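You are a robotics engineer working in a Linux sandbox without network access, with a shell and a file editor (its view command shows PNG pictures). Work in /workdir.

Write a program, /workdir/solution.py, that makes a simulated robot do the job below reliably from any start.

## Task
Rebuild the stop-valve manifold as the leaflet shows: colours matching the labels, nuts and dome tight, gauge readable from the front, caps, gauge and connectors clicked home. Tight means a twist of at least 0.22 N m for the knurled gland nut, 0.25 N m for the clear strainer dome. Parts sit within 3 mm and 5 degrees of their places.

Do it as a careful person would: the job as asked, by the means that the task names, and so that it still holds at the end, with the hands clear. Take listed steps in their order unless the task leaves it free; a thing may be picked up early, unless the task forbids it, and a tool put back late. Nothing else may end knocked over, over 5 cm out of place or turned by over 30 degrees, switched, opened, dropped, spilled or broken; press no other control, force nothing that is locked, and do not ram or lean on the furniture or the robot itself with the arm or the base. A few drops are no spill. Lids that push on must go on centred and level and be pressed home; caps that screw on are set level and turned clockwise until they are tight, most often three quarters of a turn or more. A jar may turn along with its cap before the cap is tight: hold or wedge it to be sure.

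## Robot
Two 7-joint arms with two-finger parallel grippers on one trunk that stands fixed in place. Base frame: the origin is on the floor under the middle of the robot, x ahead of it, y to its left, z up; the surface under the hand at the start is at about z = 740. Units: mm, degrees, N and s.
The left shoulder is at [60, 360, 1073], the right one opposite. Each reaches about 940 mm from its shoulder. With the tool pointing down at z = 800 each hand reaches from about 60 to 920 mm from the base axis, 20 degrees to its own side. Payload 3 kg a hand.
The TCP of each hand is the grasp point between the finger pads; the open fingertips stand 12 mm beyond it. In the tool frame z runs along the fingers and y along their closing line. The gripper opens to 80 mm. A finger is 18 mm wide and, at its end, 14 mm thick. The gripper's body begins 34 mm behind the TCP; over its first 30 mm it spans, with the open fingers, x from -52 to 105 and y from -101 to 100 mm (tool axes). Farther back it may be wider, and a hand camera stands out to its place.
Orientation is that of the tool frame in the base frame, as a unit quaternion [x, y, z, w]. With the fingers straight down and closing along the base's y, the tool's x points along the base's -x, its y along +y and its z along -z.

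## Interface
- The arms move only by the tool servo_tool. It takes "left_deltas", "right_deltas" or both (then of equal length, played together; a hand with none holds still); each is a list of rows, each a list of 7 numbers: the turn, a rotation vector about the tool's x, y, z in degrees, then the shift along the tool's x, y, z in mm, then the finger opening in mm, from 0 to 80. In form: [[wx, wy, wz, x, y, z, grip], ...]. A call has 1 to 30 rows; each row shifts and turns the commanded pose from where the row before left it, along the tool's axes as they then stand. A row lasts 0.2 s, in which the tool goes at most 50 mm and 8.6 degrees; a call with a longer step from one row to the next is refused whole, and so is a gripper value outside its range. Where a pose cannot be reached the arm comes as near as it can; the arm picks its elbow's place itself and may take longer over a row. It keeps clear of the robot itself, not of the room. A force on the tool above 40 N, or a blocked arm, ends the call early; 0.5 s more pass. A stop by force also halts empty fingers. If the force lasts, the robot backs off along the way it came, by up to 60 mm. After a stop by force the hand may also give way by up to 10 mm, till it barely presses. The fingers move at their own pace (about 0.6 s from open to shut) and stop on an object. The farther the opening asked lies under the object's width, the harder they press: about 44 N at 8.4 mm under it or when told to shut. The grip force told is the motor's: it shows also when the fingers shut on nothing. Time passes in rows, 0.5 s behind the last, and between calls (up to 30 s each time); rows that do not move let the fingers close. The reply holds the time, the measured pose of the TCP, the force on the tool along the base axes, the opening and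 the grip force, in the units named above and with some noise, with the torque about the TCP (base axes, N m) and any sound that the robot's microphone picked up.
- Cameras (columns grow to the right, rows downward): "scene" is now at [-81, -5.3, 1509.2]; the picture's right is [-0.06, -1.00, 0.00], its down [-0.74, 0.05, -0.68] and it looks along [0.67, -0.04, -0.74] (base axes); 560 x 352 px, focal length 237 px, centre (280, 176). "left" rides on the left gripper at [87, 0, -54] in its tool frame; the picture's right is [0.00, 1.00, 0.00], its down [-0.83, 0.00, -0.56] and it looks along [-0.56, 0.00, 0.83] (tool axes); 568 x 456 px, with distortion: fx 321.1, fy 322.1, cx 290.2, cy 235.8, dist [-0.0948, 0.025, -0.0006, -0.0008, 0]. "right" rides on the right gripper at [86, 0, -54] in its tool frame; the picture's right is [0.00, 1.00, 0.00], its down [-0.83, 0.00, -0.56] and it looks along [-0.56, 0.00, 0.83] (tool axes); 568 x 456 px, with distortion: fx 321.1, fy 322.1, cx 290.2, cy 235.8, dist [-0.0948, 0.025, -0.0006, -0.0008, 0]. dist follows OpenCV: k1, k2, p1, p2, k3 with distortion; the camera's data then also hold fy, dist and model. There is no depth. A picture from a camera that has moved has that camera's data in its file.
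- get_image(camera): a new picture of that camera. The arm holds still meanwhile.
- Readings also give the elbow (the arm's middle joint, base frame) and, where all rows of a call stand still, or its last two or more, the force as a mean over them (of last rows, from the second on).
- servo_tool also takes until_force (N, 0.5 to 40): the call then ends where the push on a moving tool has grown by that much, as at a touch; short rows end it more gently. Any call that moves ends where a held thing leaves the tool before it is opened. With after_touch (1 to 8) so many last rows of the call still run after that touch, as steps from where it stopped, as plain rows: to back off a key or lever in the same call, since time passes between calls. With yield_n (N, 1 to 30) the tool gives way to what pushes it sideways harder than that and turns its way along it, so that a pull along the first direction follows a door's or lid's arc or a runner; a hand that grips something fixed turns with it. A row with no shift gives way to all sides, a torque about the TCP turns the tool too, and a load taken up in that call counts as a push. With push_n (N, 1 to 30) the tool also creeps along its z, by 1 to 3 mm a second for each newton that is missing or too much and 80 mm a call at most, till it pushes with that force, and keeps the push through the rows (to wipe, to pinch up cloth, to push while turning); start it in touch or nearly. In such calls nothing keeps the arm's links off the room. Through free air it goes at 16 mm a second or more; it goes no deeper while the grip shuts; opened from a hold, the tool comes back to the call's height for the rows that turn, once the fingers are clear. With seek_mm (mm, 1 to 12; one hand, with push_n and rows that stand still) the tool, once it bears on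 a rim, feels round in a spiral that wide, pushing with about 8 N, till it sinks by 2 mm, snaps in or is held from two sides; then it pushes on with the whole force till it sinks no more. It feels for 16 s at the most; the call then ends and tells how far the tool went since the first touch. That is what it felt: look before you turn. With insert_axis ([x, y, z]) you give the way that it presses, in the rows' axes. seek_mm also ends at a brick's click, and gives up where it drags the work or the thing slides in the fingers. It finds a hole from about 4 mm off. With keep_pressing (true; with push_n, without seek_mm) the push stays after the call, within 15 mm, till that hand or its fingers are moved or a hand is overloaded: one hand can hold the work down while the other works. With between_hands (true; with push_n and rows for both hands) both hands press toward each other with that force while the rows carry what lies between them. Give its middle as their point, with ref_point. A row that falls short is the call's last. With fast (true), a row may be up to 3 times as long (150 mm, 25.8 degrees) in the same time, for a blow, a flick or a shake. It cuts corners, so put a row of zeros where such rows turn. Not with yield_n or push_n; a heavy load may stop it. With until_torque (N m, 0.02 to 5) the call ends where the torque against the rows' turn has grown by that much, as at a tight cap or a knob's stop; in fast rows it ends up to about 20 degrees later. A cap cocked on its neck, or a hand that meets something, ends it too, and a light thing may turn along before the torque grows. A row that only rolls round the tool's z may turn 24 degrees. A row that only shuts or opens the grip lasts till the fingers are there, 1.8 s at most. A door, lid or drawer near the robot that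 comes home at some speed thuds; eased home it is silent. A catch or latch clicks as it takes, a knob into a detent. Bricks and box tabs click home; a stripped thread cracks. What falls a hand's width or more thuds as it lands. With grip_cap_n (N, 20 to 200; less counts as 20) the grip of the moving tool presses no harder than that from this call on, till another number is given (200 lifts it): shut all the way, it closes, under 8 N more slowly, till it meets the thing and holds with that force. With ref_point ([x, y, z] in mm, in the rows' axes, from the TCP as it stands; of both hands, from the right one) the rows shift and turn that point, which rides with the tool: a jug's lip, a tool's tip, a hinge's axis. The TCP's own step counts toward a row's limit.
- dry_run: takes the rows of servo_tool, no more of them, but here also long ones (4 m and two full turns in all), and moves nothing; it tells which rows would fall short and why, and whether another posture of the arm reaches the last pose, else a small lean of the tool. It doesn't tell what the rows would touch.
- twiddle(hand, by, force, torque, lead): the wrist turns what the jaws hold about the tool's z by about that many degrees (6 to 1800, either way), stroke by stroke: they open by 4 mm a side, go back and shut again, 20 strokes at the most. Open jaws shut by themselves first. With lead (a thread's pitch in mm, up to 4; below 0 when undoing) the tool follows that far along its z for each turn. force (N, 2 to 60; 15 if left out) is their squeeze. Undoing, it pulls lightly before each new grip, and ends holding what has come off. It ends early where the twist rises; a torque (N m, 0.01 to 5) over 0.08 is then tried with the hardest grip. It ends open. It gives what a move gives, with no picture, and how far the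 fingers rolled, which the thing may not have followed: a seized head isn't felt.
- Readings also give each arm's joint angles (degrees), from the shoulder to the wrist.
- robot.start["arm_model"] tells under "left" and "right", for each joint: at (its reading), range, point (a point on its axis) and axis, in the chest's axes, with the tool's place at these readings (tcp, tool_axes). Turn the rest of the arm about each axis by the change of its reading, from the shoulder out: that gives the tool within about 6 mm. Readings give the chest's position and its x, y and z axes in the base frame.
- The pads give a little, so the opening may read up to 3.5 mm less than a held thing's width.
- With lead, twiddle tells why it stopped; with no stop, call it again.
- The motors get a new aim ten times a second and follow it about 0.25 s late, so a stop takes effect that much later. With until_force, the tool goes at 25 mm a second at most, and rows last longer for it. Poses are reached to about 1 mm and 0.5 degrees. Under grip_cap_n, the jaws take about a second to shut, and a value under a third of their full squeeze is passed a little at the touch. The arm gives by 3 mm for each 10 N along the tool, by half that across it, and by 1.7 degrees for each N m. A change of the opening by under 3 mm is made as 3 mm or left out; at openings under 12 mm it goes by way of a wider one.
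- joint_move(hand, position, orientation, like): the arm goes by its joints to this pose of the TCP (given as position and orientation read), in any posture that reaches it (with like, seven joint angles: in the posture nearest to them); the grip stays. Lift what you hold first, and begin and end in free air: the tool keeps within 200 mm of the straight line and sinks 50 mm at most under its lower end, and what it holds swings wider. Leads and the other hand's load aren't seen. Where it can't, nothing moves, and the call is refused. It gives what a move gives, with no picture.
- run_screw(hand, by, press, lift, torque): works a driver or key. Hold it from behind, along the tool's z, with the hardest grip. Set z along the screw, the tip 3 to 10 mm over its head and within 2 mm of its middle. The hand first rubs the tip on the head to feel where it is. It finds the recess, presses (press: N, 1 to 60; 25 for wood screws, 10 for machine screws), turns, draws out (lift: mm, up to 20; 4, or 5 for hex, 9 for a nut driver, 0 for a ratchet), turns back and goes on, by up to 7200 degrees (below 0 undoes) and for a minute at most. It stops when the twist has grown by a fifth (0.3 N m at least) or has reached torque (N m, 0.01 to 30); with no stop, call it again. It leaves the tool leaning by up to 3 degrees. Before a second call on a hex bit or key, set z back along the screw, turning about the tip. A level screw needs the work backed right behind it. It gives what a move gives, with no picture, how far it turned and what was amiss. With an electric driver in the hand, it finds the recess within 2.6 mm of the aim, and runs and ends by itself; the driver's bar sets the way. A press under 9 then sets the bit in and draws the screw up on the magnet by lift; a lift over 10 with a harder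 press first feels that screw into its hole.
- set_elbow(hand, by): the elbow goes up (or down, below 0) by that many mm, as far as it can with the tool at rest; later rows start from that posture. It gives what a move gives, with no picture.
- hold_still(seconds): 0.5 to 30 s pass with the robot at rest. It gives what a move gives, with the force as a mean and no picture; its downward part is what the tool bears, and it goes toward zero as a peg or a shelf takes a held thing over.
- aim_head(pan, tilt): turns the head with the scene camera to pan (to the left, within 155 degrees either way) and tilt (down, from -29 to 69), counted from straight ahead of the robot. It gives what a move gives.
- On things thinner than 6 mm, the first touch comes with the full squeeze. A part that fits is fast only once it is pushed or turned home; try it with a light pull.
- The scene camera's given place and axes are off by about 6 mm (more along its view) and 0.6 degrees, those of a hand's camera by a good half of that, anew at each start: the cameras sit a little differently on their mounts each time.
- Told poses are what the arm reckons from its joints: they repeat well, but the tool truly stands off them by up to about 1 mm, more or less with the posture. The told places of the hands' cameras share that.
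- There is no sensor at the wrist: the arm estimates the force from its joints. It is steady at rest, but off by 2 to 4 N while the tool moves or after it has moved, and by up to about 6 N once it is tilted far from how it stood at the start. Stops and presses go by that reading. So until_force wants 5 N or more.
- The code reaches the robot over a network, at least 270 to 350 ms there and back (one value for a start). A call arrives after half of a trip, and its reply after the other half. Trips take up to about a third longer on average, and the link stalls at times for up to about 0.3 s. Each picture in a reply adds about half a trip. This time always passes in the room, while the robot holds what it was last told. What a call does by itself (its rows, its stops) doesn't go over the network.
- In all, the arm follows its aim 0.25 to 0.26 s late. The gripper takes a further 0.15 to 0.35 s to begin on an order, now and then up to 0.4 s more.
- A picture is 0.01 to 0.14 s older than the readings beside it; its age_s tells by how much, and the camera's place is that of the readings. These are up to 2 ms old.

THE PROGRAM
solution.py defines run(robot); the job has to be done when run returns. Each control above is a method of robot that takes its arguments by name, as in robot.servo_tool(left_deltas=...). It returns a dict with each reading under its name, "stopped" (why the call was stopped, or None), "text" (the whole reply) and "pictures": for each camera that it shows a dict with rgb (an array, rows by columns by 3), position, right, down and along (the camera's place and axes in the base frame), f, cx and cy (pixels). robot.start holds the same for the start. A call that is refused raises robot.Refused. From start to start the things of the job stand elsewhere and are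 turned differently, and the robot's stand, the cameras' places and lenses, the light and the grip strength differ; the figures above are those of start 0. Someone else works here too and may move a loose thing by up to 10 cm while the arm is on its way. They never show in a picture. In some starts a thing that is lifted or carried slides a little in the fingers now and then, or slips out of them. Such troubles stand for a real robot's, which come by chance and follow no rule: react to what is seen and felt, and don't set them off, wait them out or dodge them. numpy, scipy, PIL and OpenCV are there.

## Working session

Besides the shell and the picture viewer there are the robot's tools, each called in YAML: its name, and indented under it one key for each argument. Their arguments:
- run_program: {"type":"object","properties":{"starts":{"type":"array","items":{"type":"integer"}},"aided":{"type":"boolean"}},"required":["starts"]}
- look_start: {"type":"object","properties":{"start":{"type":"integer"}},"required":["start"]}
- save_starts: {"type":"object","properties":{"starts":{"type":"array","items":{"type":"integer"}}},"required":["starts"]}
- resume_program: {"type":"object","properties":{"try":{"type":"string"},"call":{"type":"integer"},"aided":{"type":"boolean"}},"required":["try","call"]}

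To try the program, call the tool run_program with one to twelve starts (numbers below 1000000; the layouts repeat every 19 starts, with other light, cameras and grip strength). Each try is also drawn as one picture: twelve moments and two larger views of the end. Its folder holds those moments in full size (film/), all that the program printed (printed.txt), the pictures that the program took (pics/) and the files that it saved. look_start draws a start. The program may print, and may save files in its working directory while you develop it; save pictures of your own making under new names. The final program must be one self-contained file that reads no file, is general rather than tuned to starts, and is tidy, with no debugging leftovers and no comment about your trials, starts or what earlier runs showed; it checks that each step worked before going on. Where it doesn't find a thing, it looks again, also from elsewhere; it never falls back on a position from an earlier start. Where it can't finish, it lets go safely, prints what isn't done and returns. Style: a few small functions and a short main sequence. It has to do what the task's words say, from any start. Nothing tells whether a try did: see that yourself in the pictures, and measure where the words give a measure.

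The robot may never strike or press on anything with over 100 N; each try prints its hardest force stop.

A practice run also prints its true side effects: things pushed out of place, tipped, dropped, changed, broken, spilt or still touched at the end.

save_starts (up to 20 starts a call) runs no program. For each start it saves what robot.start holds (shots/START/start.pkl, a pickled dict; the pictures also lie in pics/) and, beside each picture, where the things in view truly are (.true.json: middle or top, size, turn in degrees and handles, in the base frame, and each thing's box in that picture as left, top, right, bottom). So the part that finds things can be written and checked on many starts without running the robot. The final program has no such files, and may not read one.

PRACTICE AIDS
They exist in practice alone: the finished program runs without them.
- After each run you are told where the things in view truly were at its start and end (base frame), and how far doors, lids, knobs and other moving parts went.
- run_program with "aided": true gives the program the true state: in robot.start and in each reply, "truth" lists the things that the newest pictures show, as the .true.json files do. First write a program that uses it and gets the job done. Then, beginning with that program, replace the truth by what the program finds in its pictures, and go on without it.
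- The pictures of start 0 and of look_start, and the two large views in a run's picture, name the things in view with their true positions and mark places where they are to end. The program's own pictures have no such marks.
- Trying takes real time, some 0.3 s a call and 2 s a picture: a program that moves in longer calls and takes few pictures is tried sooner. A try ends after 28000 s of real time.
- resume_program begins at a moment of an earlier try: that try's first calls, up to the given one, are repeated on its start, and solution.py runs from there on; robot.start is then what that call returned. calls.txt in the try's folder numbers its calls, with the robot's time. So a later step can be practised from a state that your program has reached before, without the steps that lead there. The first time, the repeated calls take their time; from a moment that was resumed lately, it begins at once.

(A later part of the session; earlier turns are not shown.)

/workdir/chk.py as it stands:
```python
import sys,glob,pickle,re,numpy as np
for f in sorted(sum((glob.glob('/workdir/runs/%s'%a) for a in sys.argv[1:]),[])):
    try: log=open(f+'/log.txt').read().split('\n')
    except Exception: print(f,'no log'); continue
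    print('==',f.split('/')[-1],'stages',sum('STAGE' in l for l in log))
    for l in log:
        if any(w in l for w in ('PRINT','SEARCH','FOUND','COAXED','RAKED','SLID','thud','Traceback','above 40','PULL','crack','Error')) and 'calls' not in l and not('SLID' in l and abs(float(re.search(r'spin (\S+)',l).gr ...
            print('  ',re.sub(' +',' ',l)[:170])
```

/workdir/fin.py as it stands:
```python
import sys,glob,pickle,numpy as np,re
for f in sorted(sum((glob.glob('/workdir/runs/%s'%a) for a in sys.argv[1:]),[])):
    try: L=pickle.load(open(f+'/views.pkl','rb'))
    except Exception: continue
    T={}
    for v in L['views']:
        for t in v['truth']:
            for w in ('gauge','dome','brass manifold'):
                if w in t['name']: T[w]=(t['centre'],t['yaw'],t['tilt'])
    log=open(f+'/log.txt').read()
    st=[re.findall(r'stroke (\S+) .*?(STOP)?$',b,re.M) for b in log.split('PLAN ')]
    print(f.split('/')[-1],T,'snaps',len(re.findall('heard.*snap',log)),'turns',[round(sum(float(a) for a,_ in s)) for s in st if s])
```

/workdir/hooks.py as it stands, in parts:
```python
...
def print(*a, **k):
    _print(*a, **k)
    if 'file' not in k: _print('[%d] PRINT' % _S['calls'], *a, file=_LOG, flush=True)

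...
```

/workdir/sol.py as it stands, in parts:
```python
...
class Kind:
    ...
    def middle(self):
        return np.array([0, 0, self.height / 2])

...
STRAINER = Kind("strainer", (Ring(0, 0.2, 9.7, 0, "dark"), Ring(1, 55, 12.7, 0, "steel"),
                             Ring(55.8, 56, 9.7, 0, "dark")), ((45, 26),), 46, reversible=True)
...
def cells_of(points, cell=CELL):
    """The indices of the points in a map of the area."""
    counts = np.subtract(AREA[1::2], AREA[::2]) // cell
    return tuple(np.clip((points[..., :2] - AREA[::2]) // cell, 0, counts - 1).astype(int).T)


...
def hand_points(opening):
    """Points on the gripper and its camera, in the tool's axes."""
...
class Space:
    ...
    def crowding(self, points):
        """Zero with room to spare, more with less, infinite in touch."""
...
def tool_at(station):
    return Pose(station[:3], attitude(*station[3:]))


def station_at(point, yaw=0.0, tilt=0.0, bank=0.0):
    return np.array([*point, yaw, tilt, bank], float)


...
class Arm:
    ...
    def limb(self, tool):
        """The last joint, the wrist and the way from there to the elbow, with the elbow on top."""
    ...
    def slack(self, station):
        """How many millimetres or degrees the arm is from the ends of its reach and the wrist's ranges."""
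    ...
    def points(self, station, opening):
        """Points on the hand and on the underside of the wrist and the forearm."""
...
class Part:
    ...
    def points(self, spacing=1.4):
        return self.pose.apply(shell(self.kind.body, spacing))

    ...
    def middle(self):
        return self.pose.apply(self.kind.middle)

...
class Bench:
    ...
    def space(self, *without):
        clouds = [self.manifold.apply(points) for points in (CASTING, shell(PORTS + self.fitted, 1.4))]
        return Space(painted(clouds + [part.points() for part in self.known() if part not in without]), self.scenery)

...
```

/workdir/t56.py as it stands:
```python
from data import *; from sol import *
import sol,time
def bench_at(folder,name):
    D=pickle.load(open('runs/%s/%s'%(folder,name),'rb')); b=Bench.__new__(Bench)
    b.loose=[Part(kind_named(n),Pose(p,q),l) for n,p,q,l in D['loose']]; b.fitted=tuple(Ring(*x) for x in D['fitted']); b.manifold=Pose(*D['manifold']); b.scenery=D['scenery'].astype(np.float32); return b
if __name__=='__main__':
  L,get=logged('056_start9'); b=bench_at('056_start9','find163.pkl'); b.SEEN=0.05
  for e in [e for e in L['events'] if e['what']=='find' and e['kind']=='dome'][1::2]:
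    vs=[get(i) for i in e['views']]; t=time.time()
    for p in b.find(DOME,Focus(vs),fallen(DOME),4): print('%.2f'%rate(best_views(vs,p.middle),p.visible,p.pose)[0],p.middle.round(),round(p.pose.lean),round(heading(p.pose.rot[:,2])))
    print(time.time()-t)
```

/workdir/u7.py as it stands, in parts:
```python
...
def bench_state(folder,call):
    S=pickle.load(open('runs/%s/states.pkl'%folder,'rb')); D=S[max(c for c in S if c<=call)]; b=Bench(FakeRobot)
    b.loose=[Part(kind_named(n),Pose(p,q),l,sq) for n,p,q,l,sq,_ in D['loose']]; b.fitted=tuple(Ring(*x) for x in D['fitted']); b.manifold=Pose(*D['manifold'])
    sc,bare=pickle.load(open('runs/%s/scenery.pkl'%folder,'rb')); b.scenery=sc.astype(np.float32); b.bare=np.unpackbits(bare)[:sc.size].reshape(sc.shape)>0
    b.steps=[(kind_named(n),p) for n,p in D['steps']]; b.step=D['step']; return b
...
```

run_program:
  starts: [303,304,305,306,307,308]
  aided: false

```text
start 303: the program ran to its end; ended at 1194 s after 592 calls; force stops 0; side effects: none; picture: runs/068_start303/film.png
truly, at the start (base frame, mm): red valve cartridge middle [845.0, -21.0, 767.0], turned 38.0 degrees; black handwheel middle [829.0, -398.0, 746.0], turned -110.0 degrees; blue valve cartridge middle [472.0, 25.0, 767.0], turned -144.0 degrees; black handwheel middle [439.0, -286.0, 746.0], turned 106.0 degrees; green valve cartridge middle [568.0, 4.0, 767.0], turned -76.0 degrees; black handwheel middle [722.0, -385.0, 746.0], turned 167.0 degrees; orange sealing ring middle [924.0, -364.0, 744.0], turned 173.0 degrees; gauze strainer middle [855.0, 40.0, 768.0], turned 13.0 degrees; knurled gland nut middle [570.0, 105.0, 747.0], turned -171.0 degrees; red index cap middle [519.0, -65.0, 747.0], turned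 -78.0 degrees; white hose connector middle [791.0, -118.0, 771.0], turned -92.0 degrees; knurled gland nut middle [630.0, 100.0, 747.0], turned -88.0 degrees; blue index cap middle [513.0, -149.0, 747.0], turned -150.0 degrees; white hose connector middle [789.0, -168.0, 771.0], turned -92.0 degrees; knurled gland nut middle [714.0, 127.0, 747.0], turned -103.0 degrees; green index cap middle [566.0, -71.0, 747.0], turned -64.0 degrees
truly, at the end (base frame, mm): red valve cartridge middle [700.0, -112.0, 813.0], turned 35.0 degrees; black handwheel middle [700.0, -244.0, 826.0], turned 0.0 degrees; blue valve cartridge middle [700.0, -178.0, 813.0], turned -174.0 degrees; black handwheel middle [701.0, -112.0, 826.0], turned 135.0 degrees; green valve cartridge middle [700.0, -244.0, 813.0], turned -76.0 degrees; black handwheel middle [700.0, -178.0, 826.0], turned 133.0 degrees; orange sealing ring middle [701.0, 17.0, 790.0], turned -134.0 degrees; gauze strainer middle [700.0, 18.0, 814.0], turned -1.0 degrees; knurled gland nut middle [700.0, -112.0, 803.0], turned 163.0 degrees; red index cap middle [700.0, -112.0, 839.0], turned -93.0 degrees; white hose connector middle [642.0, -112.0, 789.0], turned 59.0 degrees; knurled gland nut middle [700.0, -178.0, 803.0], turned 178.0 degrees; blue index cap middle [700.0, -178.0, 839.0], turned -165.0 degrees; white hose connector middle [642.0, -178.0, 789.0], turned 103.0 degrees; knurled gland nut middle [700.0, -244.0, 803.0], turned 132.0 degrees; green index cap middle [700.0, -244.0, 839.0], turned -62.0 degrees
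sealing ring: it is not where it was seen
calls 592 clock 1193.8 real 816

start 304: the program ran to its end; ended at 1305 s after 631 calls; force stops 0; side effects: none; picture: runs/068_start304/film.png
truly, at the start (base frame, mm): red valve cartridge middle [514.0, -95.0, 767.0], turned -82.0 degrees; black handwheel middle [500.0, -278.0, 746.0], turned 137.0 degrees; blue valve cartridge middle [854.0, 127.0, 767.0], turned -119.0 degrees; black handwheel middle [665.0, -189.0, 746.0], turned -126.0 degrees; green valve cartridge middle [468.0, -3.0, 767.0], turned 99.0 degrees; black handwheel middle [460.0, -71.0, 746.0], turned -93.0 degrees; orange sealing ring middle [818.0, -240.0, 744.0], turned 17.0 degrees; gauze strainer middle [949.0, 304.0, 768.0], turned -41.0 degrees; knurled gland nut middle [514.0, 197.0, 747.0], turned -106.0 degrees; red index cap middle [574.0, 63.0, 747.0], turned -85.0 degrees; white hose connector middle [798.0, 48.0, 771.0], turned -90.0 degrees; knurled gland nut middle [574.0, 289.0, 747.0], turned -91.0 degrees; blue index cap middle [576.0, -41.0, 747.0], turned -85.0 degrees; white hose connector middle [798.0, -2.0, 771.0], turned -90.0 degrees; knurled gland nut middle [633.0, 290.0, 747.0], turned -81.0 degrees; green index cap middle [511.0, 74.0, 747.0], turned -108.0 degrees
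truly, at the end (base frame, mm): black handwheel middle [699.0, -27.0, 826.0], turned -180.0 degrees; black handwheel middle [700.0, -93.0, 826.0], turned -135.0 degrees; green valve cartridge middle [699.0, -93.0, 813.0], turned 86.0 degrees; black handwheel middle [699.0, 39.0, 826.0], turned -89.0 degrees; knurled gland nut middle [699.0, 39.0, 803.0], turned -139.0 degrees; white hose connector middle [641.0, 38.0, 789.0], turned -90.0 degrees; knurled gland nut middle [699.0, -93.0, 803.0], turned -140.0 degrees; blue index cap middle [699.0, -27.0, 839.0], turned -53.0 degrees; white hose connector middle [641.0, -93.0, 789.0], turned -44.0 degrees; knurled gland nut middle [699.0, -27.0, 803.0], turned -90.0 degrees; green index cap middle [699.0, -93.0, 839.0], turned -122.0 degrees; white hose connector middle [641.0, -27.0, 789.0], turned -90.0 degrees; clear strainer dome middle [698.0, 169.0, 821.0], turned -50.0 degrees; pressure gauge middle [699.0, 102.0, 793.0], turned -90.0 degrees; parsley seedling middle [555.0, 547.0, 787.0], turned -90.0 degrees; basil seedling middle [555.0, 477.0, 790.0], turned -90.0 degrees
gland nut: it slipped out of the fingers
strainer: the left arm stopped: stopped in row 7 (left hand): the arm was blocked (forearm on something outside); the commanded pose is now the measured one
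calls 631 clock 1305.1 real 835

start 305: the program ran to its end; ended at 1292 s after 619 calls; force stops 1, the hardest at 42 N; side effects: none; picture: runs/068_start305/film.png
truly, at the start (base frame, mm): red valve cartridge middle [482.0, -28.0, 767.0], turned 58.0 degrees; black handwheel middle [534.0, -223.0, 746.0], turned -142.0 degrees; blue valve cartridge middle [691.0, 175.0, 767.0], turned 93.0 degrees; black handwheel middle [725.0, -342.0, 746.0], turned -175.0 degrees; green valve cartridge middle [847.0, -6.0, 767.0], turned 22.0 degrees; black handwheel middle [448.0, -91.0, 746.0], turned 34.0 degrees; orange sealing ring middle [819.0, -322.0, 744.0], turned -91.0 degrees; gauze strainer middle [446.0, 126.0, 768.0], turned 11.0 degrees; knurled gland nut middle [520.0, 192.0, 747.0], turned -71.0 degrees; red index cap middle [521.0, -110.0, 747.0], turned -112.0 degrees; white hose connector middle [785.0, -34.0, 771.0], turned -90.0 degrees; knurled gland nut middle [616.0, 177.0, 747.0], turned -73.0 degrees; blue index cap middle [574.0, -166.0, 747.0], turned -102.0 degrees; white hose connector middle [785.0, -84.0, 771.0], turned -90.0 degrees; knurled gland nut middle [751.0, 199.0, 747.0], turned -96.0 degrees; green index cap middle [544.0, -1.0, 747.0], turned -92.0 degrees
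truly, at the end (base frame, mm): red valve cartridge middle [700.0, -62.0, 813.0], turned 42.0 degrees; black handwheel middle [700.0, -62.0, 826.0], turned -135.0 degrees; blue valve cartridge middle [700.0, -127.0, 813.0], turned 108.0 degrees; black handwheel middle [700.0, -194.0, 826.0], turned -89.0 degrees; green valve cartridge middle [700.0, -193.0, 813.0], turned -158.0 degrees; black handwheel middle [700.0, -127.0, 826.0], turned 45.0 degrees; orange sealing ring middle [700.0, 68.0, 790.0], turned -32.0 degrees; gauze strainer middle [700.0, 68.0, 814.0], turned 12.0 degrees; knurled gland nut middle [700.0, -62.0, 803.0], turned -135.0 degrees; red index cap middle [700.0, -62.0, 839.0], turned -96.0 degrees; white hose connector middle [642.0, -61.0, 789.0], turned -60.0 degrees; knurled gland nut middle [700.0, -128.0, 803.0], turned -144.0 degrees; blue index cap middle [700.0, -127.0, 839.0], turned -88.0 degrees; white hose connector middle [642.0, -127.0, 789.0], turned 136.0 degrees; knurled gland nut middle [700.0, -194.0, 803.0], turned -135.0 degrees; green index cap middle [700.0, -193.0, 839.0], turned -107.0 degrees
gland nut: it is not where it was seen
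calls 619 clock 1292.2 real 817

start 306: the program ran to its end; ended at 1231 s after 606 calls; force stops 0; side effects: none; picture: runs/068_start306/film.png
truly, at the start (base frame, mm): red valve cartridge middle [430.0, 124.0, 767.0], turned 92.0 degrees; black handwheel middle [490.0, -234.0, 746.0], turned 172.0 degrees; blue valve cartridge middle [791.0, 33.0, 767.0], turned -171.0 degrees; black handwheel middle [356.0, -227.0, 746.0], turned -38.0 degrees; green valve cartridge middle [797.0, 207.0, 767.0], turned 108.0 degrees; black handwheel middle [657.0, -356.0, 746.0], turned -88.0 degrees; orange sealing ring middle [737.0, -324.0, 744.0], turned -85.0 degrees; gauze strainer middle [470.0, -94.0, 768.0], turned 111.0 degrees; knurled gland nut middle [479.0, 154.0, 747.0], turned -97.0 degrees; red index cap middle [521.0, -63.0, 747.0], turned 106.0 degrees; white hose connector middle [735.0, -65.0, 771.0], turned -90.0 degrees; knurled gland nut middle [579.0, 177.0, 747.0], turned -94.0 degrees; blue index cap middle [482.0, -155.0, 747.0], turned -123.0 degrees; white hose connector middle [735.0, -115.0, 771.0], turned -90.0 degrees; knurled gland nut middle [659.0, 156.0, 747.0], turned -95.0 degrees; green index cap middle [506.0, 63.0, 747.0], turned 105.0 degrees
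truly, at the end (base frame, mm): black handwheel middle [650.0, -129.0, 826.0], turned 135.0 degrees; blue valve cartridge middle [650.0, -128.0, 813.0], turned 173.0 degrees; black handwheel middle [650.0, -63.0, 826.0], turned -8.0 degrees; green valve cartridge middle [649.0, -195.0, 813.0], turned 79.0 degrees; black handwheel middle [650.0, -195.0, 826.0], turned -90.0 degrees; orange sealing ring middle [651.0, 68.0, 790.0], turned -95.0 degrees; gauze strainer middle [651.0, 67.0, 814.0], turned 127.0 degrees; knurled gland nut middle [650.0, -63.0, 803.0], turned -136.0 degrees; red index cap middle [650.0, -63.0, 839.0], turned 76.0 degrees; white hose connector middle [592.0, -62.0, 789.0], turned 60.0 degrees; knurled gland nut middle [650.0, -129.0, 803.0], turned 168.0 degrees; blue index cap middle [650.0, -128.0, 839.0], turned -65.0 degrees; white hose connector middle [592.0, -128.0, 789.0], turned -90.0 degrees; knurled gland nut middle [649.0, -195.0, 803.0], turned -173.0 degrees; green index cap middle [649.0, -195.0, 839.0], turned 135.0 degrees; white hose connector middle [592.0, -194.0, 789.0], turned -60.0 degrees
gland nut: it slipped out of the fingers
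calls 606 clock 1231.3 real 832

start 307: the program ran to its end; ended at 1198 s after 579 calls; force stops 0; side effects: none; picture: runs/068_start307/film.png
truly, at the start (base frame, mm): red valve cartridge middle [698.0, 168.0, 767.0], turned 93.0 degrees; black handwheel middle [550.0, -253.0, 746.0], turned -175.0 degrees; blue valve cartridge middle [450.0, 173.0, 767.0], turned 6.0 degrees; black handwheel middle [616.0, -325.0, 746.0], turned -80.0 degrees; green valve cartridge middle [494.0, -75.0, 767.0], turned 48.0 degrees; black handwheel middle [688.0, -306.0, 746.0], turned -90.0 degrees; orange sealing ring middle [780.0, -340.0, 744.0], turned -76.0 degrees; gauze strainer middle [505.0, -33.0, 768.0], turned -92.0 degrees; knurled gland nut middle [571.0, 182.0, 747.0], turned -86.0 degrees; red index cap middle [560.0, -73.0, 747.0], turned -97.0 degrees; white hose connector middle [846.0, -54.0, 771.0], turned -90.0 degrees; knurled gland nut middle [512.0, 68.0, 747.0], turned -81.0 degrees; blue index cap middle [525.0, 10.0, 747.0], turned -106.0 degrees; white hose connector middle [846.0, -104.0, 771.0], turned -90.0 degrees; knurled gland nut middle [751.0, 161.0, 747.0], turned 30.0 degrees; green index cap middle [565.0, 15.0, 747.0], turned -73.0 degrees
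truly, at the end (base frame, mm): red valve cartridge middle [700.0, -62.0, 813.0], turned 113.0 degrees; black handwheel middle [699.0, -63.0, 826.0], turned -180.0 degrees; blue valve cartridge middle [700.0, -128.0, 813.0], turned -40.0 degrees; black handwheel middle [700.0, -129.0, 826.0], turned -44.0 degrees; green valve cartridge middle [700.0, -194.0, 813.0], turned -59.0 degrees; black handwheel middle [700.0, -194.0, 826.0], turned 0.0 degrees; orange sealing ring middle [699.0, 68.0, 790.0], turned -31.0 degrees; gauze strainer middle [699.0, 68.0, 814.0], turned -75.0 degrees; knurled gland nut middle [699.0, -62.0, 803.0], turned -121.0 degrees; red index cap middle [700.0, -62.0, 839.0], turned -67.0 degrees; white hose connector middle [642.0, -195.0, 789.0], turned -104.0 degrees; knurled gland nut middle [700.0, -128.0, 803.0], turned -110.0 degrees; blue index cap middle [700.0, -128.0, 839.0], turned -135.0 degrees; white hose connector middle [642.0, -129.0, 789.0], turned -145.0 degrees; knurled gland nut middle [700.0, -194.0, 803.0], turned 72.0 degrees; green index cap middle [700.0, -194.0, 839.0], turned -57.0 degrees
calls 579 clock 1198.0 real 814

start 308: the program ran to its end; ended at 1249 s after 602 calls; force stops 0; side effects: none; picture: runs/068_start308/film.png
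truly, at the start (base frame, mm): red valve cartridge middle [732.0, 178.0, 767.0], turned 145.0 degrees; black handwheel middle [426.0, -186.0, 746.0], turned 178.0 degrees; blue valve cartridge middle [467.0, -33.0, 767.0], turned 35.0 degrees; black handwheel middle [613.0, -335.0, 746.0], turned 53.0 degrees; green valve cartridge middle [807.0, 123.0, 767.0], turned 156.0 degrees; black handwheel middle [501.0, -204.0, 746.0], turned 76.0 degrees; orange sealing ring middle [725.0, -351.0, 744.0], turned 83.0 degrees; gauze strainer middle [506.0, 61.0, 768.0], turned 23.0 degrees; knurled gland nut middle [510.0, 157.0, 747.0], turned -93.0 degrees; red index cap middle [474.0, -101.0, 747.0], turned -105.0 degrees; white hose connector middle [750.0, -48.0, 771.0], turned -89.0 degrees; knurled gland nut middle [601.0, 163.0, 747.0], turned -77.0 degrees; blue index cap middle [527.0, -56.0, 747.0], turned -92.0 degrees; white hose connector middle [751.0, -98.0, 771.0], turned -89.0 degrees; knurled gland nut middle [674.0, 161.0, 747.0], turned -74.0 degrees; green index cap middle [518.0, 2.0, 747.0], turned -56.0 degrees
truly, at the end (base frame, mm): black handwheel middle [650.0, -194.0, 826.0], turned 136.0 degrees; blue valve cartridge middle [650.0, -127.0, 813.0], turned 5.0 degrees; black handwheel middle [649.0, -61.0, 826.0], turned 136.0 degrees; green valve cartridge middle [650.0, -193.0, 813.0], turned 156.0 degrees; black handwheel middle [651.0, -127.0, 826.0], turned 87.0 degrees; orange sealing ring middle [649.0, 69.0, 790.0], turned 99.0 degrees; gauze strainer middle [649.0, 69.0, 814.0], turned 9.0 degrees; knurled gland nut middle [650.0, -61.0, 803.0], turned -118.0 degrees; red index cap middle [650.0, -61.0, 839.0], turned -105.0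 degrees; white hose connector middle [592.0, -61.0, 789.0], turned -119.0 degrees; knurled gland nut middle [650.0, -127.0, 803.0], turned -97.0 degrees; blue index cap middle [650.0, -127.0, 839.0], turned -121.0 degrees; white hose connector middle [593.0, -194.0, 789.0], turned 1.0 degrees; knurled gland nut middle [650.0, -193.0, 803.0], turned -122.0 degrees; green index cap middle [650.0, -193.0, 839.0], turned -133.0 degrees; white hose connector middle [592.0, -127.0, 789.0], turned 46.0 degrees
handwheel: it is not where it was seen
calls 602 clock 1248.9 real 817
```

```bash
cd /workdir; python3 chk.py '068_*'; python3 fin.py '068_*'; grep -n -B25 -A25 "blocked" runs/068_start304/log.txt | cut -c1-220 | head -120
```

```text
== 068_start303 stages 2
   [67] inhand #28 r 0.33 SLID [-0.6 -0. -0.6] [1.7 0. ] spin -0 r 0.45
   [405] PRINT sealing ring: it is not where it was seen
   [405] SEARCH sealing ring [ 923.1 -364.1 743.8]
   [415] FOUND [ 857.6 -361.8 744.3] lean 0 #97
== 068_start304 stages 3
   [222] servo_tool {} [644.7 72.8 899.1] F [ 0.4 1.3 -0.5] gap 0.0 heard: thud | stopped in row 10 (left hand): the held thing left the tool; the commanded pose is now the 
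   [222] PRINT gland nut: it slipped out of the fingers
   [222] SEARCH gland nut [644.8 72.9 891.1]
   [233] FOUND [633.8 105. 755. ] lean 0 #59
   [452] PRINT strainer: the left arm stopped: stopped in row 7 (left hand): the arm was blocked (forearm on something outside); the commanded pose is now the measured one
   [452] SEARCH strainer [947.9 303.5 768. ]
   [460] FOUND [947.7 303.5 767.3] lean 0 #110
== 068_start305 stages 4
   [221] PRINT gland nut: it is not where it was seen
   [221] SEARCH gland nut [750.8 199.4 746.5]
   [233] FOUND [677.1 166.1 747.2] lean 0 #58
   [546] inhand #127 r 0.02 SLID [-0.2 0. 2.4] [-0.5 0. ] spin -7 r 0.41
== 068_start306 stages 1
   [220] servo_tool {} [659.3 155.3 868.4] F [ 0.3 1. -0.3] gap 14.6 heard: thud | stopped in row 6 (right hand): the held thing left the tool; the commanded pose is now the
   [220] PRINT gland nut: it slipped out of the fingers
   [221] SEARCH gland nut [659.5 155.4 860.1]
   [233] FOUND [665.6 150.8 746.7] lean 0 #59
   [319] inhand #75 r 0.23 SLID [ 0.3 -0. -1.2] [0.4 0. ] spin -0 r 0.34
   [379] inhand #92 r 0.21 SLID [-0.2 0. 1. ] [0.5 0. ] spin -0 r 0.33
   [534] inhand #122 r 0.31 SLID [-0.4 0. -0.2] [-0.6 0. ] spin -0 r 0.41
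== 068_start307 stages 1
   [87] inhand #34 r 0.32 SLID [ 0.9 -0. 0.3] [ 1. -0.] spin -0 r 0.50
   [175] inhand #51 r 0.16 SLID [0.6 0. 1.1] [0.2 0. ] spin -0 r 0.41
== 068_start308 stages 1
   [287] PRINT handwheel: it is not where it was seen
   [287] SEARCH handwheel [ 426.9 -186.3 744.2]
   [305] FOUND [ 511.3 -135.1 746.3] lean 0 #66
   [339] inhand #77 r 0.41 SLID [-0. -0. 0.] [-0. -0.] spin 3 r 0.41
   [479] inhand #116 r 0.20 SLID [ 0.2 0. -1.1] [-0.4 -0. ] spin 0 r 0.32
068_start303 {} snaps 7 turns [1112, 1130, 1110, 1087]
068_start304 {} snaps 7 turns [1127, 1112, 1106, 1102]
068_start305 {} snaps 7 turns [1130, 1109, 1170, 1102]
068_start306 {} snaps 7 turns [1120, 1113, 1114, 1244]
068_start307 {} snaps 7 turns [1113, 1116, 1112, 1106]
068_start308 {} snaps 7 turns [1107, 1108, 1123, 1094]
163-[405]     servo_tool {'until_force': 6} [702.  -92.6 853.3] F [-0.9  0.8  2.4] gap 17.6 stopped in row 8 (right hand): TOUCH
164-[405]   sink 6 short 6.3 side [0.  0.3] yaw 30 tilt 0.1
165-[407]     servo_tool {'push_n': 10, 'seek_mm': 4} [701.  -92.7 848.6] F [0.2 1.3 1.7] gap 17.6 the right tool went since the first touch: [-1.1, -0.2, -4.7] | stopped in row 8 (right hand): it sank and bears again, o
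166-[408]     servo_tool {'until_force': 28} [701.5 -92.9 846.9] F [ 0.7  1.5 -0.1] gap 17.6 heard: snap | stopped in row 14 (right hand): TOUCH
167-[408]   sink 28 short -0.1 side [ 0.5 -0.2] yaw 30 tilt 1.5
168-[410] PLAN sealing ring (0, 130) [ 818.4 -240.8  740.7] lean 0 right yaw 0 tilt 0 h 12 c10 STAGE t=834 cpu 1s J3 [23, 36]
169-[414]   seen #98 [ 818.5 -240.   740.7] lean 0 spin 0 rate 0.43 last 0.43 
170-[416]   seen #99 [ 818.8 -240.   739.8] lean 0 spin 0 rate 0.41 last 0.40 
171-[418]   seen #100 [ 818.8 -239.9  739.7] lean 0 spin 0 rate 0.45 last 0.48 
172-[419]   held [-0.4 21.8 15.6] [0.2 0. ] gap 6.8
173-[423]     servo_tool {'until_force': 6} [501.   10.7 755.2] F [-0.5 -0.4  1.1] gap 6.8 stopped in row 17 (right hand): TOUCH
174-[425]   SET DOWN [490.4  29.8 743.9] lean 0 lost False [501.1  11.  809.6  30.1  -0.1  -0.3]
175-[425] PLAN sealing ring (0, 130) [490.4  29.8 740. ] lean 0 left yaw -30 tilt 0 h 12 c4  t=866 cpu 1s J3 [23, 35]
176-[430]   seen #101 [489.5  29.2 740. ] lean 0 spin 30 rate 0.64 last 0.64 
177-[432]   seen #102 [489.7  29.2 739.3] lean 0 spin 30 rate 0.68 last 0.63 
178-[434]   seen #103 [489.7  29.3 739.3] lean 0 spin 30 rate 0.69 last 0.60 
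179-[435]   held [ -0.1 -21.8  16.5] [ 0. -0.] gap 6.8
180-[440]   port [699.7 167.9 740.3] moved [-1.  -0.2  0.7] yaw 0.10 rate 0.37
181-[443]     servo_tool {'until_force': 6} [705.3 189.2 817.6] F [ 0.4  0.9 -0.1] gap 6.8 stopped in row 10 (left hand): TOUCH
182-[443]   sink 6 short 14.8 side [0.1 0.2] yaw -15 tilt 0.1
183-[446]   port [699.5 168.  740.3] moved [-0.2  0.1  0. ] yaw 0.12 rate 0.41
184-[446]   INSPECT #106 sealing ring rise -0.5 rate 0.55 clicked [False, False]  
185-[446] PLAN strainer (0, 130) [949.6 303.1 738.4] lean 0 left yaw -180 tilt -55 h 45 c34 STAGE t=905 cpu 1s J3 [40, 12]
186-[449]   seen #107 [947.6 303.9 738.4] lean 0 spin 0 rate 0.60 last 0.60 
187-[451]   seen #108 [947.9 303.5 740. ] lean 0 spin 0 rate 0.62 last 0.57 
188:[452]     servo_tool {'until_force': 9} [945.1 299.7 827.2] F [-0.9  1.  -0.4] gap 36.8 stopped in row 7 (left hand): the arm was blocked (forearm on something outside); the commanded pose is now the measured one
189:[452] PRINT strainer: the left arm stopped: stopped in row 7 (left hand): the arm was blocked (forearm on something outside); the commanded pose is now the measured one
190-[452] SEARCH strainer [947.9 303.5 768. ]
191-[460]    cands 0.60 [948. 304. 767.] L0; 0.19 [989. 388. 769.] L10; 0.18 [965. 298. 753.] L92; 0.18 [964. 309. 754.] L90; 0.18 [964. 309. 754.] L90;
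192-[460] FOUND [947.7 303.5 767.3] lean 0  #110
193-[460]    truth []
194-[460] PLAN strainer (0, 130) [947.7 303.5 739.3] lean 0 left yaw -195 tilt -50 BANK h 45 c34 STAGE t=937 cpu 1s J3 [15, 12]
195-[466]   seen #111 [947.4 303.5 739.3] lean 0 spin 0 rate 0.56 last 0.56 
196-[468]   seen #112 [947.9 303.3 739.3] lean 0 spin 0 rate 0.60 last 0.55 
197-[470]   seen #113 [948.  303.1 739. ] lean 0 spin -0 rate 0.60 last 0.51 
198-[471]   held [-31.6   0.   35.7] [49.9 -0. ] gap 24.8
199-[477]   SET DOWN [490.4 129.8 768. ] lean 0 lost False [496.2 126.5 839.3 -30.2 -49.9   0.4]
200-[477] PLAN strainer (0, 130) [490.4 129.8 740. ] lean 0 left yaw -30 tilt 0 h 45 c1  t=982 cpu 0s J3 [28, 12]
201-[480]   seen #114 [489.2 129.2 740. ] lean 0 spin 165 rate 0.49 last 0.49 
202-[482]   seen #115 [489.5 129.2 739.4] lean 0 spin 165 rate 0.57 last 0.58 
203-[484]   seen #116 [489.5 129.3 739.4] lean 0 spin 165 rate 0.58 last 0.53 
204-[485]   held [-0.   0.  47.7] [-0.1  0. ] gap 24.8
205-[490]   inhand #118 r 0.68 
206-[490]   port [699.9 168.  739.9] moved [ 0.4  0.1 -0.4] yaw -0.03 rate 0.51
207-[493]     servo_tool {'until_force': 6} [700.4 168.  832.7] F [0.9 0.7 0.1] gap 24.8 stopped in row 21 (left hand): TOUCH
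208-[493]   sink 6 short -0.9 side [ 0.6 -0.1] yaw -15 tilt -0.1
209-[496]   port [699.8 168.2 739.9] moved [-0.1  0.1  0. ] yaw -0.03 rate 0.46
210-[496]   INSPECT #119 strainer rise 0.0 rate 0.54 clicked [False, False]  
211-[496] PLAN dome (0, 130) [794.4 283.7 740. ] lean 0 left yaw -30 tilt 0 h 40 c1  t=1016 cpu 0s J3 [26, 12]
212-[499]   seen #120 [794.1 283.8 740. ] lean 0 spin 0 rate 0.23 last 0.23 
213-[501]   seen #121 [793.6 284.6 740. ] lean 0 spin 0 rate 0.21 last 0.22 
214-[503]   seen #122 [794.  284.7 740. ] lean 0 spin 0 rate 0.22 last 0.23 
```

View /workdir/runs/068_start304/film.png

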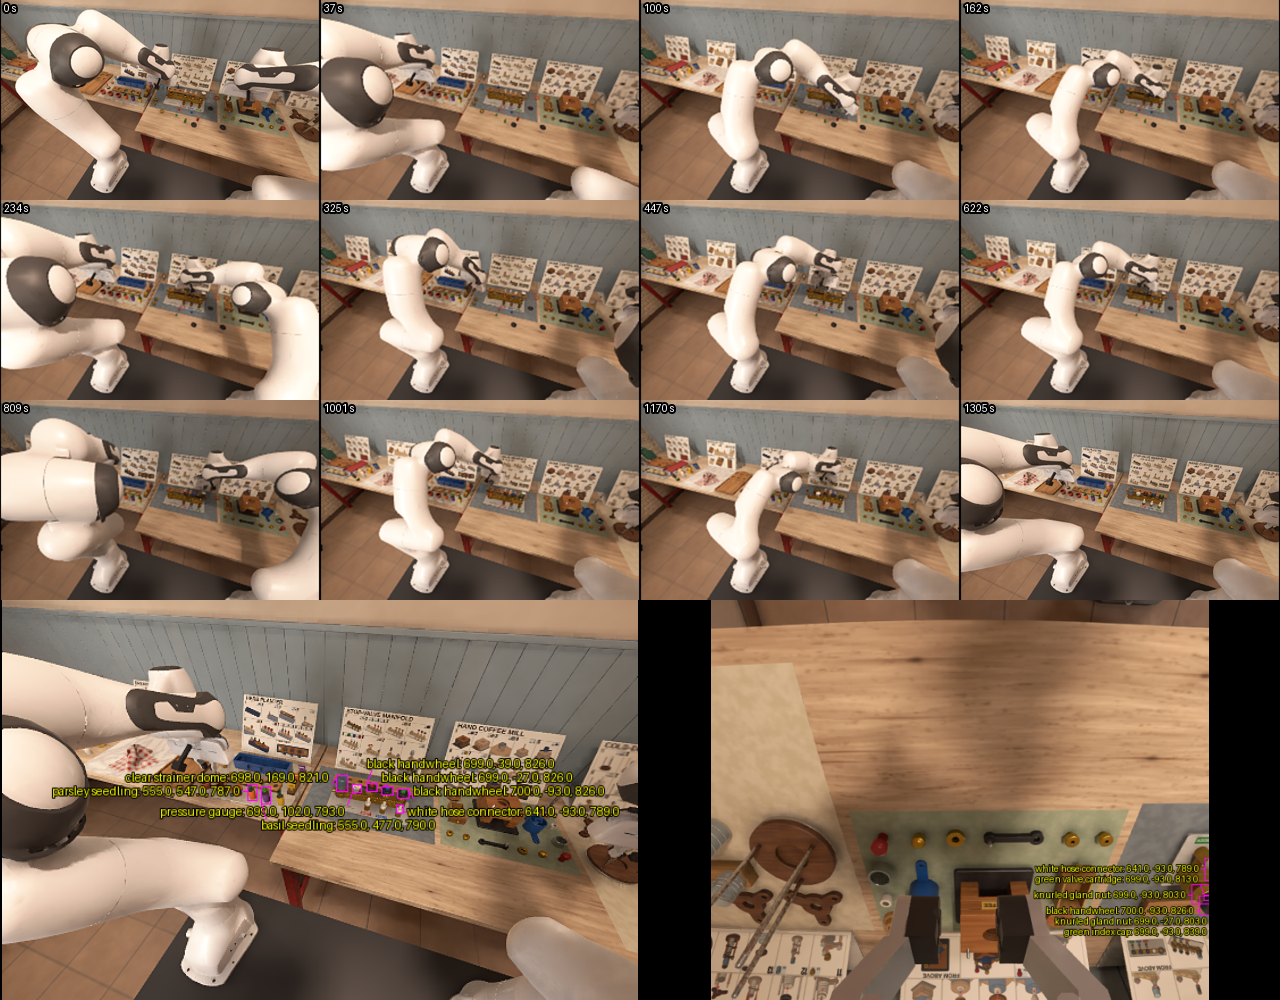

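```bash
cd /workdir; cat u11.py; cat u7.py; grep -h "PLAN strainer" runs/*_start0/log.txt runs/*_start209/log.txt runs/*_start304/log.txt | cut -c1-150; grep -l "blocked" runs/0[4-6]*/log.txt; grep -h "blocked" runs/0[4-6]*/log.txt | grep servo_tool | cut -c1-200
```

```text
import sys,glob,cv2,numpy as np
from data import sheet
f=sys.argv[1]; fs=[g for g in sorted(glob.glob('/workdir/runs/%s/pics/*.png'%f),key=lambda f:int(f.split('/')[-1].split('_')[0])) if not g.split('/')[-1].startswith('000')]
ims=[]
for i in map(int,sys.argv[2:]):
    im=cv2.imread(fs[i]); im=(255*(im/255)**.8).astype(np.uint8); im=cv2.resize(im,(426,342),interpolation=cv2.INTER_AREA); cv2.putText(im,'#%d'%i,(4,14),0,.5,(0,255,255)); ims.append(im)
sheet(ims,min(3,len(ims)))
from t56 import *
class FakeRobot:
    start={}
    for h,s in (('left',1),('right',-1)): start.update({h+'_position':[380,540*s,1060],h+'_orientation':[0,1,0,0],h+'_finger_gap':80,h+'_joint angles':[0]*7})
def bench_state(folder,call):
    S=pickle.load(open('runs/%s/states.pkl'%folder,'rb')); D=S[max(c for c in S if c<=call)]; b=Bench(FakeRobot)
    b.loose=[Part(kind_named(n),Pose(p,q),l,sq) for n,p,q,l,sq,_ in D['loose']]; b.fitted=tuple(Ring(*x) for x in D['fitted']); b.manifold=Pose(*D['manifold'])
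    sc,bare=pickle.load(open('runs/%s/scenery.pkl'%folder,'rb')); b.scenery=sc.astype(np.float32); b.bare=np.unpackbits(bare)[:sc.size].reshape(sc.shape)>0
    b.steps=[(kind_named(n),p) for n,p in D['steps']]; b.step=D['step']; return b
def lay(part,p,yaw,lean=90):
    rot=turn([0,0,yaw])@turn([0,lean,0]); part.pose=Pose(np.array(p)-rot@part.kind.middle,rot); part.lost=False; part.square=False
def show(m):
    if not m.part: return 'NONE'
    g=m.grasp; return '%s c%.0f %s yaw %.0f tilt %d bank %d h %.0f %s'%(m.part.kind.name,m.cost,g.arm.hand,g.yaw,g.tilt,g.bank,g.height,'ENDWISE'*g.endwise+' aside %d'%g.aside+' direct'*bool(m.direct))
if __name__=='__main__':
  for f,call,p,yaw,lean in (('060_start217',80,(756,57,750),-80,90),('060_start217',810,(754,-5,752),-75,90),('060_start215',1093,(750,219,753),-88,90),('060_start219',117,(878,-134,750),-88,90),('060_start217',706,(951,131,766.5),0,0),('060_start215',466,(610.7,-62,754.6),0,180)):
    b=bench_state(f,call); kind,port=b.steps[b.step]; part=[q for q in b.loose if q.kind==kind and q.lost][0]; lay(part,p,yaw,lean); t=time.time()
    print(f,show(plan(b,[part],port)),'%.1fs'%(time.time()-t))
[436] PLAN strainer (0, 130) [949.7 303.6 740.4] lean 0 left yaw -180 tilt -40 h 45 STAGE t=884 cpu 0s J3 [10, 8]
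[461] PLAN strainer (0, 130) [521.1  99.7 754.4] lean 90 right yaw 150 tilt 20 h 45 STAGE t=936 cpu 1s J3 [38, 8]
[490] PLAN strainer (0, 130) [480.1  64.2 753.8] lean 89 right yaw 120 tilt -50 h 45 STAGE t=1002 cpu 1s J3 [141, -18]
[510] PLAN strainer (0, 130) [470.9  90.3 740. ] lean 0 left yaw -30 tilt 0 h 45  t=1058 cpu 0s J3 [1, 5]
[438] PLAN strainer (0, 130) [949.1 303.1 739.1] lean 0 left yaw -180 tilt -50 h 45 c29 STAGE t=865 cpu 1s J3 [26, 24]
[455] PLAN strainer (0, 130) [491. 130. 740.] lean 0 left yaw -30 tilt 0 h 45 c1  t=907 cpu 0s J3 [27, 24]
[446] PLAN strainer (0, 130) [949.6 303.1 738.4] lean 0 left yaw -180 tilt -55 h 45 c34 STAGE t=905 cpu 1s J3 [40, 12]
[460] PLAN strainer (0, 130) [947.7 303.5 739.3] lean 0 left yaw -195 tilt -50 BANK h 45 c34 STAGE t=937 cpu 1s J3 [15, 12]
[477] PLAN strainer (0, 130) [490.4 129.8 740. ] lean 0 left yaw -30 tilt 0 h 45 c1  t=982 cpu 0s J3 [28, 12]
runs/068_start304/log.txt
[452]     servo_tool {'until_force': 9} [945.1 299.7 827.2] F [-0.9  1.  -0.4] gap 36.8 stopped in row 7 (left hand): the arm was blocked (forearm on something outside); the commanded pose is now the 
```

```bash
cd /workdir; python3 u11.py 068_start304 107 108 109 111 113; ls runs/068_start304; sed -n 445,462p runs/068_start304/calls.txt | cut -c1-250
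```

```text
calls.txt
film
film.png
find111.pkl
find60.pkl
log.txt
pics
printed.txt
scenery.pkl
solution.py
states.pkl
views.pkl
445 904.9 s servo_tool
446 905.2 s get_image
447 912.0 s servo_tool
448 913.5 s servo_tool
449 913.8 s get_image
450 917.9 s servo_tool
451 918.2 s get_image
452 920.5 s servo_tool
453 921.8 s servo_tool
454 924.4 s servo_tool
455 929.8 s servo_tool
456 932.1 s servo_tool
457 934.1 s servo_tool
458 934.4 s get_image
459 936.6 s servo_tool
460 937.0 s get_image
461 942.1 s servo_tool
462 948.9 s servo_tool
```

View /workdir/pics/m1.png

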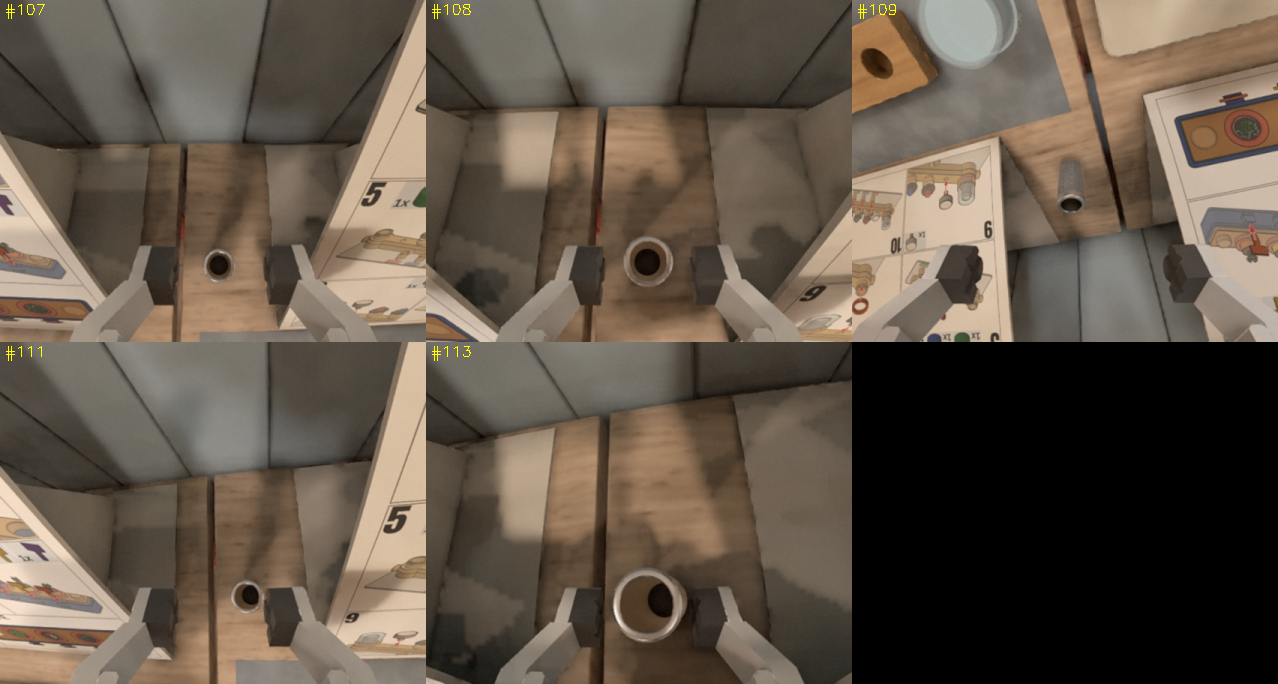

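```bash
cd /workdir; cat exphead.py; cat exp.sh; cat harness.py | head -70; python3 - <<'X'
from u7 import *
b=bench_state('068_start304',446)
for p in b.loose: print(p.kind.name,p.middle.round())
arm=b.arms[0]; part=[p for p in b.loose if p.kind==STRAINER][0]
sp=b.space(part)
for st in (station_at((945.1,299.7,827.2),-180,-55),station_at((945.1,299.7,785),-180,-55),station_at((945.1,299.7,785),-180,-50),station_at((945.1,299.7,785),-180,-45),station_at((945.1,299.7,785),-180,-40),station_at((945.1,299.7,785),-195,-50,18),station_at((945.1,299.7,785),-195,-50,-18)):
    pts=arm.points(st,37); d=sp.heights[cells_of(pts)]-pts[:,2]; i=d.argmax()
    print(st,[x.round() if k<2 else x.round(2) for k,x in enumerate(arm.limb(tool_at(st)))],'slack %.0f crowd %.1f'%(arm.slack(st),sp.crowding(pts)),pts[i].round(),d[i].round(),'lowest arm',pts[len(hand_points(37)):,2].min().round())
import cv2
h=sp.heights; im=cv2.applyColorMap(np.uint8(np.clip((h-740)*1.5,0,255)),cv2.COLORMAP_TURBO)
im=cv2.resize(im[::-1,::-1],None,fx=2,fy=2,interpolation=cv2.INTER_NEAREST); cv2.imwrite('pics/m2.png',im)
X
```

```text
np.set_printoptions(precision=2, suppress=True, linewidth=200)
import re as _re, time as _time
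class R:
    def __init__(s, r): s._r = r; s.start = r.start; s.Refused = r.Refused; s.quiet = False
    def __getattr__(s, name):
        def f(**k):
            t = _time.time(); r = getattr(s._r, name)(**k); s.last = r; s.F = r.get('right_force', getattr(s, '__dict__').get('F'))
            h = k.get('hand') or k.get('camera') or ('left' if 'left_deltas' in k else 'right')
            if name != 'get_image' and not s.quiet:
                extra = [l for l in r['text'].split('\n') if any(w in l for w in ('heard', 'stopped', 'rolled', 'first touch', 'seek', 'felt'))]
                rot = Rotation.from_quat(r[h + '_orientation']).as_matrix()
                print('%.0fs/%.0f' % (r['clock'], _time.time() - t), name[:5], {a: b for a, b in k.items() if 'deltas' not in a and a not in ('hand', 'insert_axis')}, np.array(r[h + '_position']), 'yaw %.0f' % (heading(rot[:, 1]) - 90), 'F', np.array(r[h + '_force']), 'Tz', r[h + '_ft_torque'][2], 'gap', r[h + '_finger_gap'], r[h + '_grip_force'], ' | '.join(extra).replace('the force on the tool changed by as much as was asked', 'TOUCH')[:130])
            return r
        return f
    def truth(s, hand, *words):
        r = s.get_image(camera=hand)
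        print('   truth', [(t['name'][-12:], list(map(float, t['centre'])), t.get('tilt'), t.get('yaw')) for t in r.get('truth', []) if any(w in t['name'] for w in words)])
def variant():
    n = int(open('/workdir/variant.txt').read()); open('/workdir/variant.txt', 'w').write(str(n + 1)); print('variant', n); return n
import pickle as _pk
def load_bench(r, folder, call):
    """The bench as it was at the last take_stock up to a call."""
    b = Bench(r); S = _pk.load(open('/workdir/runs/%s/states.pkl' % folder, 'rb')); D = S[max(c for c in S if c <= call)]
    kinds = {k.name: k for k, _ in leaflet(('red', 'blue', 'green'))}
    for a, l in zip(b.arms, D['arms']):
        a.mount, a.white, a.shunned, a.goal = l['mount'], l['white'], l['shunned'], l['goal']; a.opening = l['opening'] if call in S else 0.0 if r.start[a.hand + '_grip_force'] > 10 else float(round(a.gap))
    b.loose = [Part(kinds[n], Pose(p, q), l, sq, se) for n, p, q, l, sq, se in D['loose']]; b.fitted = tuple(Ring(*x) for x in D['fitted'])
    sc, bare = _pk.load(open('/workdir/runs/%s/scenery.pkl' % folder, 'rb'))
    b.manifold = Pose(*D['manifold']); b.scenery = sc.astype(np.float32); b.bare = np.unpackbits(bare)[:sc.size].reshape(sc.shape) > 0; b.shifted = D['shifted']
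    b.steps = [(kinds[n], p) for n, p in D['steps']]; b.step = D['step']
    b.first_parts = [Part(kinds[n], Pose(p, q), l) for n, p, q, l, _, _ in S[min(S)]['loose']]
    import glob as _g
    L = _pk.load(open('/workdir/runs/%s/views.pkl' % folder, 'rb'))['views'][:24]; A = {a.hand: a for a in b.arms}
    fs = [f for f in sorted(_g.glob('/workdir/runs/%s/pics/*.png' % folder), key=lambda f: int(f.split('/')[-1].split('_')[0])) if not f.split('/')[-1].startswith('000')]
    b.first_views = [View(dict(l['pic'], rgb=cv2.imread(f)[:, :, ::-1].copy()), Pose(*l['tool']), l['gap'], A[l['hand']].mount, A[l['hand']].white) for l, f in zip(L, fs)]
    return b
#!/bin/bash
# exp.sh file.py : solution.py = sol.py + experiment
cd /workdir; python3 build.py; cat sol.py exphead.py $1 > solution.py; python3 -m py_compile solution.py && echo built


# ======== development harness
import pickle as _pk, time as _time, traceback as _tb
np.set_printoptions(precision=1, suppress=True, linewidth=200)
_LOG = open('log.txt', 'w'); _VIEWS = []; _S = dict(tag='', truth=[], calls=0, clock=0)
def _log(*a): print('[%d]' % _S['calls'], *a, file=_LOG, flush=True)
def _ang(p): return np.array([np.degrees(np.arcsin(p.rot[0, 2])), np.degrees(np.arcsin(p.rot[1, 2]))])
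class _Robot:
    def __init__(self, robot): self._r = robot; self.start = robot.start; self.Refused = robot.Refused
    def __getattr__(self, name):
        def f(**k):
            r = getattr(self._r, name)(**k); _S['calls'] += 1; _S['clock'] = r.get('clock', _S['clock'])
            if r.get('truth'): _S['truth'] = r['truth']
            extra = [l for l in r['text'].split('\n') if any(w in l for w in ('heard', 'stopped', 'rolled', 'first touch', 'seek', 'felt'))]
            if extra and name != 'dry_run':
                h = k.get('hand') or ('left' if 'left_deltas' in k else 'right')
                _log('   ', name, {a: b for a, b in k.items() if 'deltas' not in a and a != 'insert_axis'}, np.array(r[h + '_position']), 'F', np.array(r[h + '_force']), 'gap', r[h + '_finger_gap'], ' | '.join(extra).replace('the force on the tool changed by as much as was asked', 'TOUCH').replace("; the commanded pose now lies on the row's line, as far along as the tool got", '')[:260])
            return r
        return f
def _wrap(name, after=None, before=None, owner=None):
    owner = owner or globals(); get = (lambda: owner[name]) if isinstance(owner, dict) else (lambda: getattr(owner, name)); f = get()
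    def g(*a, **k):
        pre = before(*a, **k) if before else None
        r = f(*a, **k)
        if after: after(r, pre, *a, **k)
        return r
    if isinstance(owner, dict): owner[name] = g
    else: setattr(owner, name, g)
def _look(v, pre, arm):
    _VIEWS.append(dict(tag=_S['tag'], call=_S['calls'], hand=arm.hand, tool=(v.tool.pos, v.tool.rot), gap=v.gap, mount=arm.mount, white=arm.white, truth=_S['truth'], pic={k: x for k, x in v.picture.items() if k != 'rgb'}))
    v.number = len(_VIEWS) - 1
_EV = []
def _ev(what, views, **k): _EV.append(dict(what=what, views=[getattr(v, 'number', -1) for v in views], **k))
def _truth(part):
    c = [t for t in _S['truth'] if part.kind.name.split()[-1] in t['name']]
    if not c: return ''
    t = min(c, key=lambda t: norm(t['centre'][:2] - part.middle[:2])); return 'err %s' % (part.middle - t['centre'])
exec(open('/workdir/hooks.py').read())
_run = run
def run(robot):
    t = _time.time()
    try: _run(_Robot(robot))
    except Exception: _log(_tb.format_exc()); print(_tb.format_exc()[-500:])
    _pk.dump(dict(views=_VIEWS, events=_EV), open('views.pkl', 'wb')); print('calls', _S['calls'], 'clock', _S['clock'], 'real', round(_time.time() - t))
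strainer [950. 303. 766.]
dome [794. 284. 766.]
gauge [ 799. -117.  768.]
connector [798.  -2. 772.]
connector [798. -52. 772.]
connector [798.  47. 771.]
[ 945.1  299.7  827.2 -180.   -55.     0. ] [array([776., 300., 946.]), array([726., 317., 875.]), array([-0.87,  0.06,  0.49])] slack 5 crowd 0.5 [929. 402. 864.] -33.0 lowest arm 821.0
[ 945.1  299.7  785.  -180.   -55.     0. ] [array([776., 300., 904.]), array([726., 319., 833.]), array([-0.88,  0.05,  0.47])] slack 6 crowd 17.3 [929. 402. 822.] 9.0 lowest arm 779.0
[ 945.1  299.7  785.  -180.   -50.     0. ] [array([787., 300., 918.]), array([731., 315., 852.]), array([-0.89,  0.06,  0.45])] slack 11 crowd 25.6 [933. 402. 823.] 15.0 lowest arm 798.0
[ 945.1  299.7  785.  -180.   -45.     0. ] [array([799., 300., 931.]), array([737., 312., 870.]), array([-0.9 ,  0.06,  0.42])] slack 10 crowd 28.1 [936. 402. 824.] 18.0 lowest arm 816.0
[ 945.1  299.7  785.  -180.   -40.     0. ] [array([812., 300., 944.]), array([745., 310., 887.]), array([-0.92,  0.07,  0.38])] slack 7 crowd inf [939. 402. 825.] 23.0 lowest arm 833.0
[ 945.1  299.7  785.  -195.   -50.    18. ] [array([783., 277., 912.]), array([731., 316., 852.]), array([-0.89,  0.06,  0.45])] slack 11 crowd 16.4 [930. 193. 802.] 8.0 lowest arm 798.0
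[ 945.1  299.7  785.  -195.   -50.   -18. ] [array([816., 401., 912.]), array([749., 351., 883.]), array([-0.94,  0.01,  0.35])] slack -55 crowd inf [985. 400. 802.] 126.0 lowest arm 818.0
```

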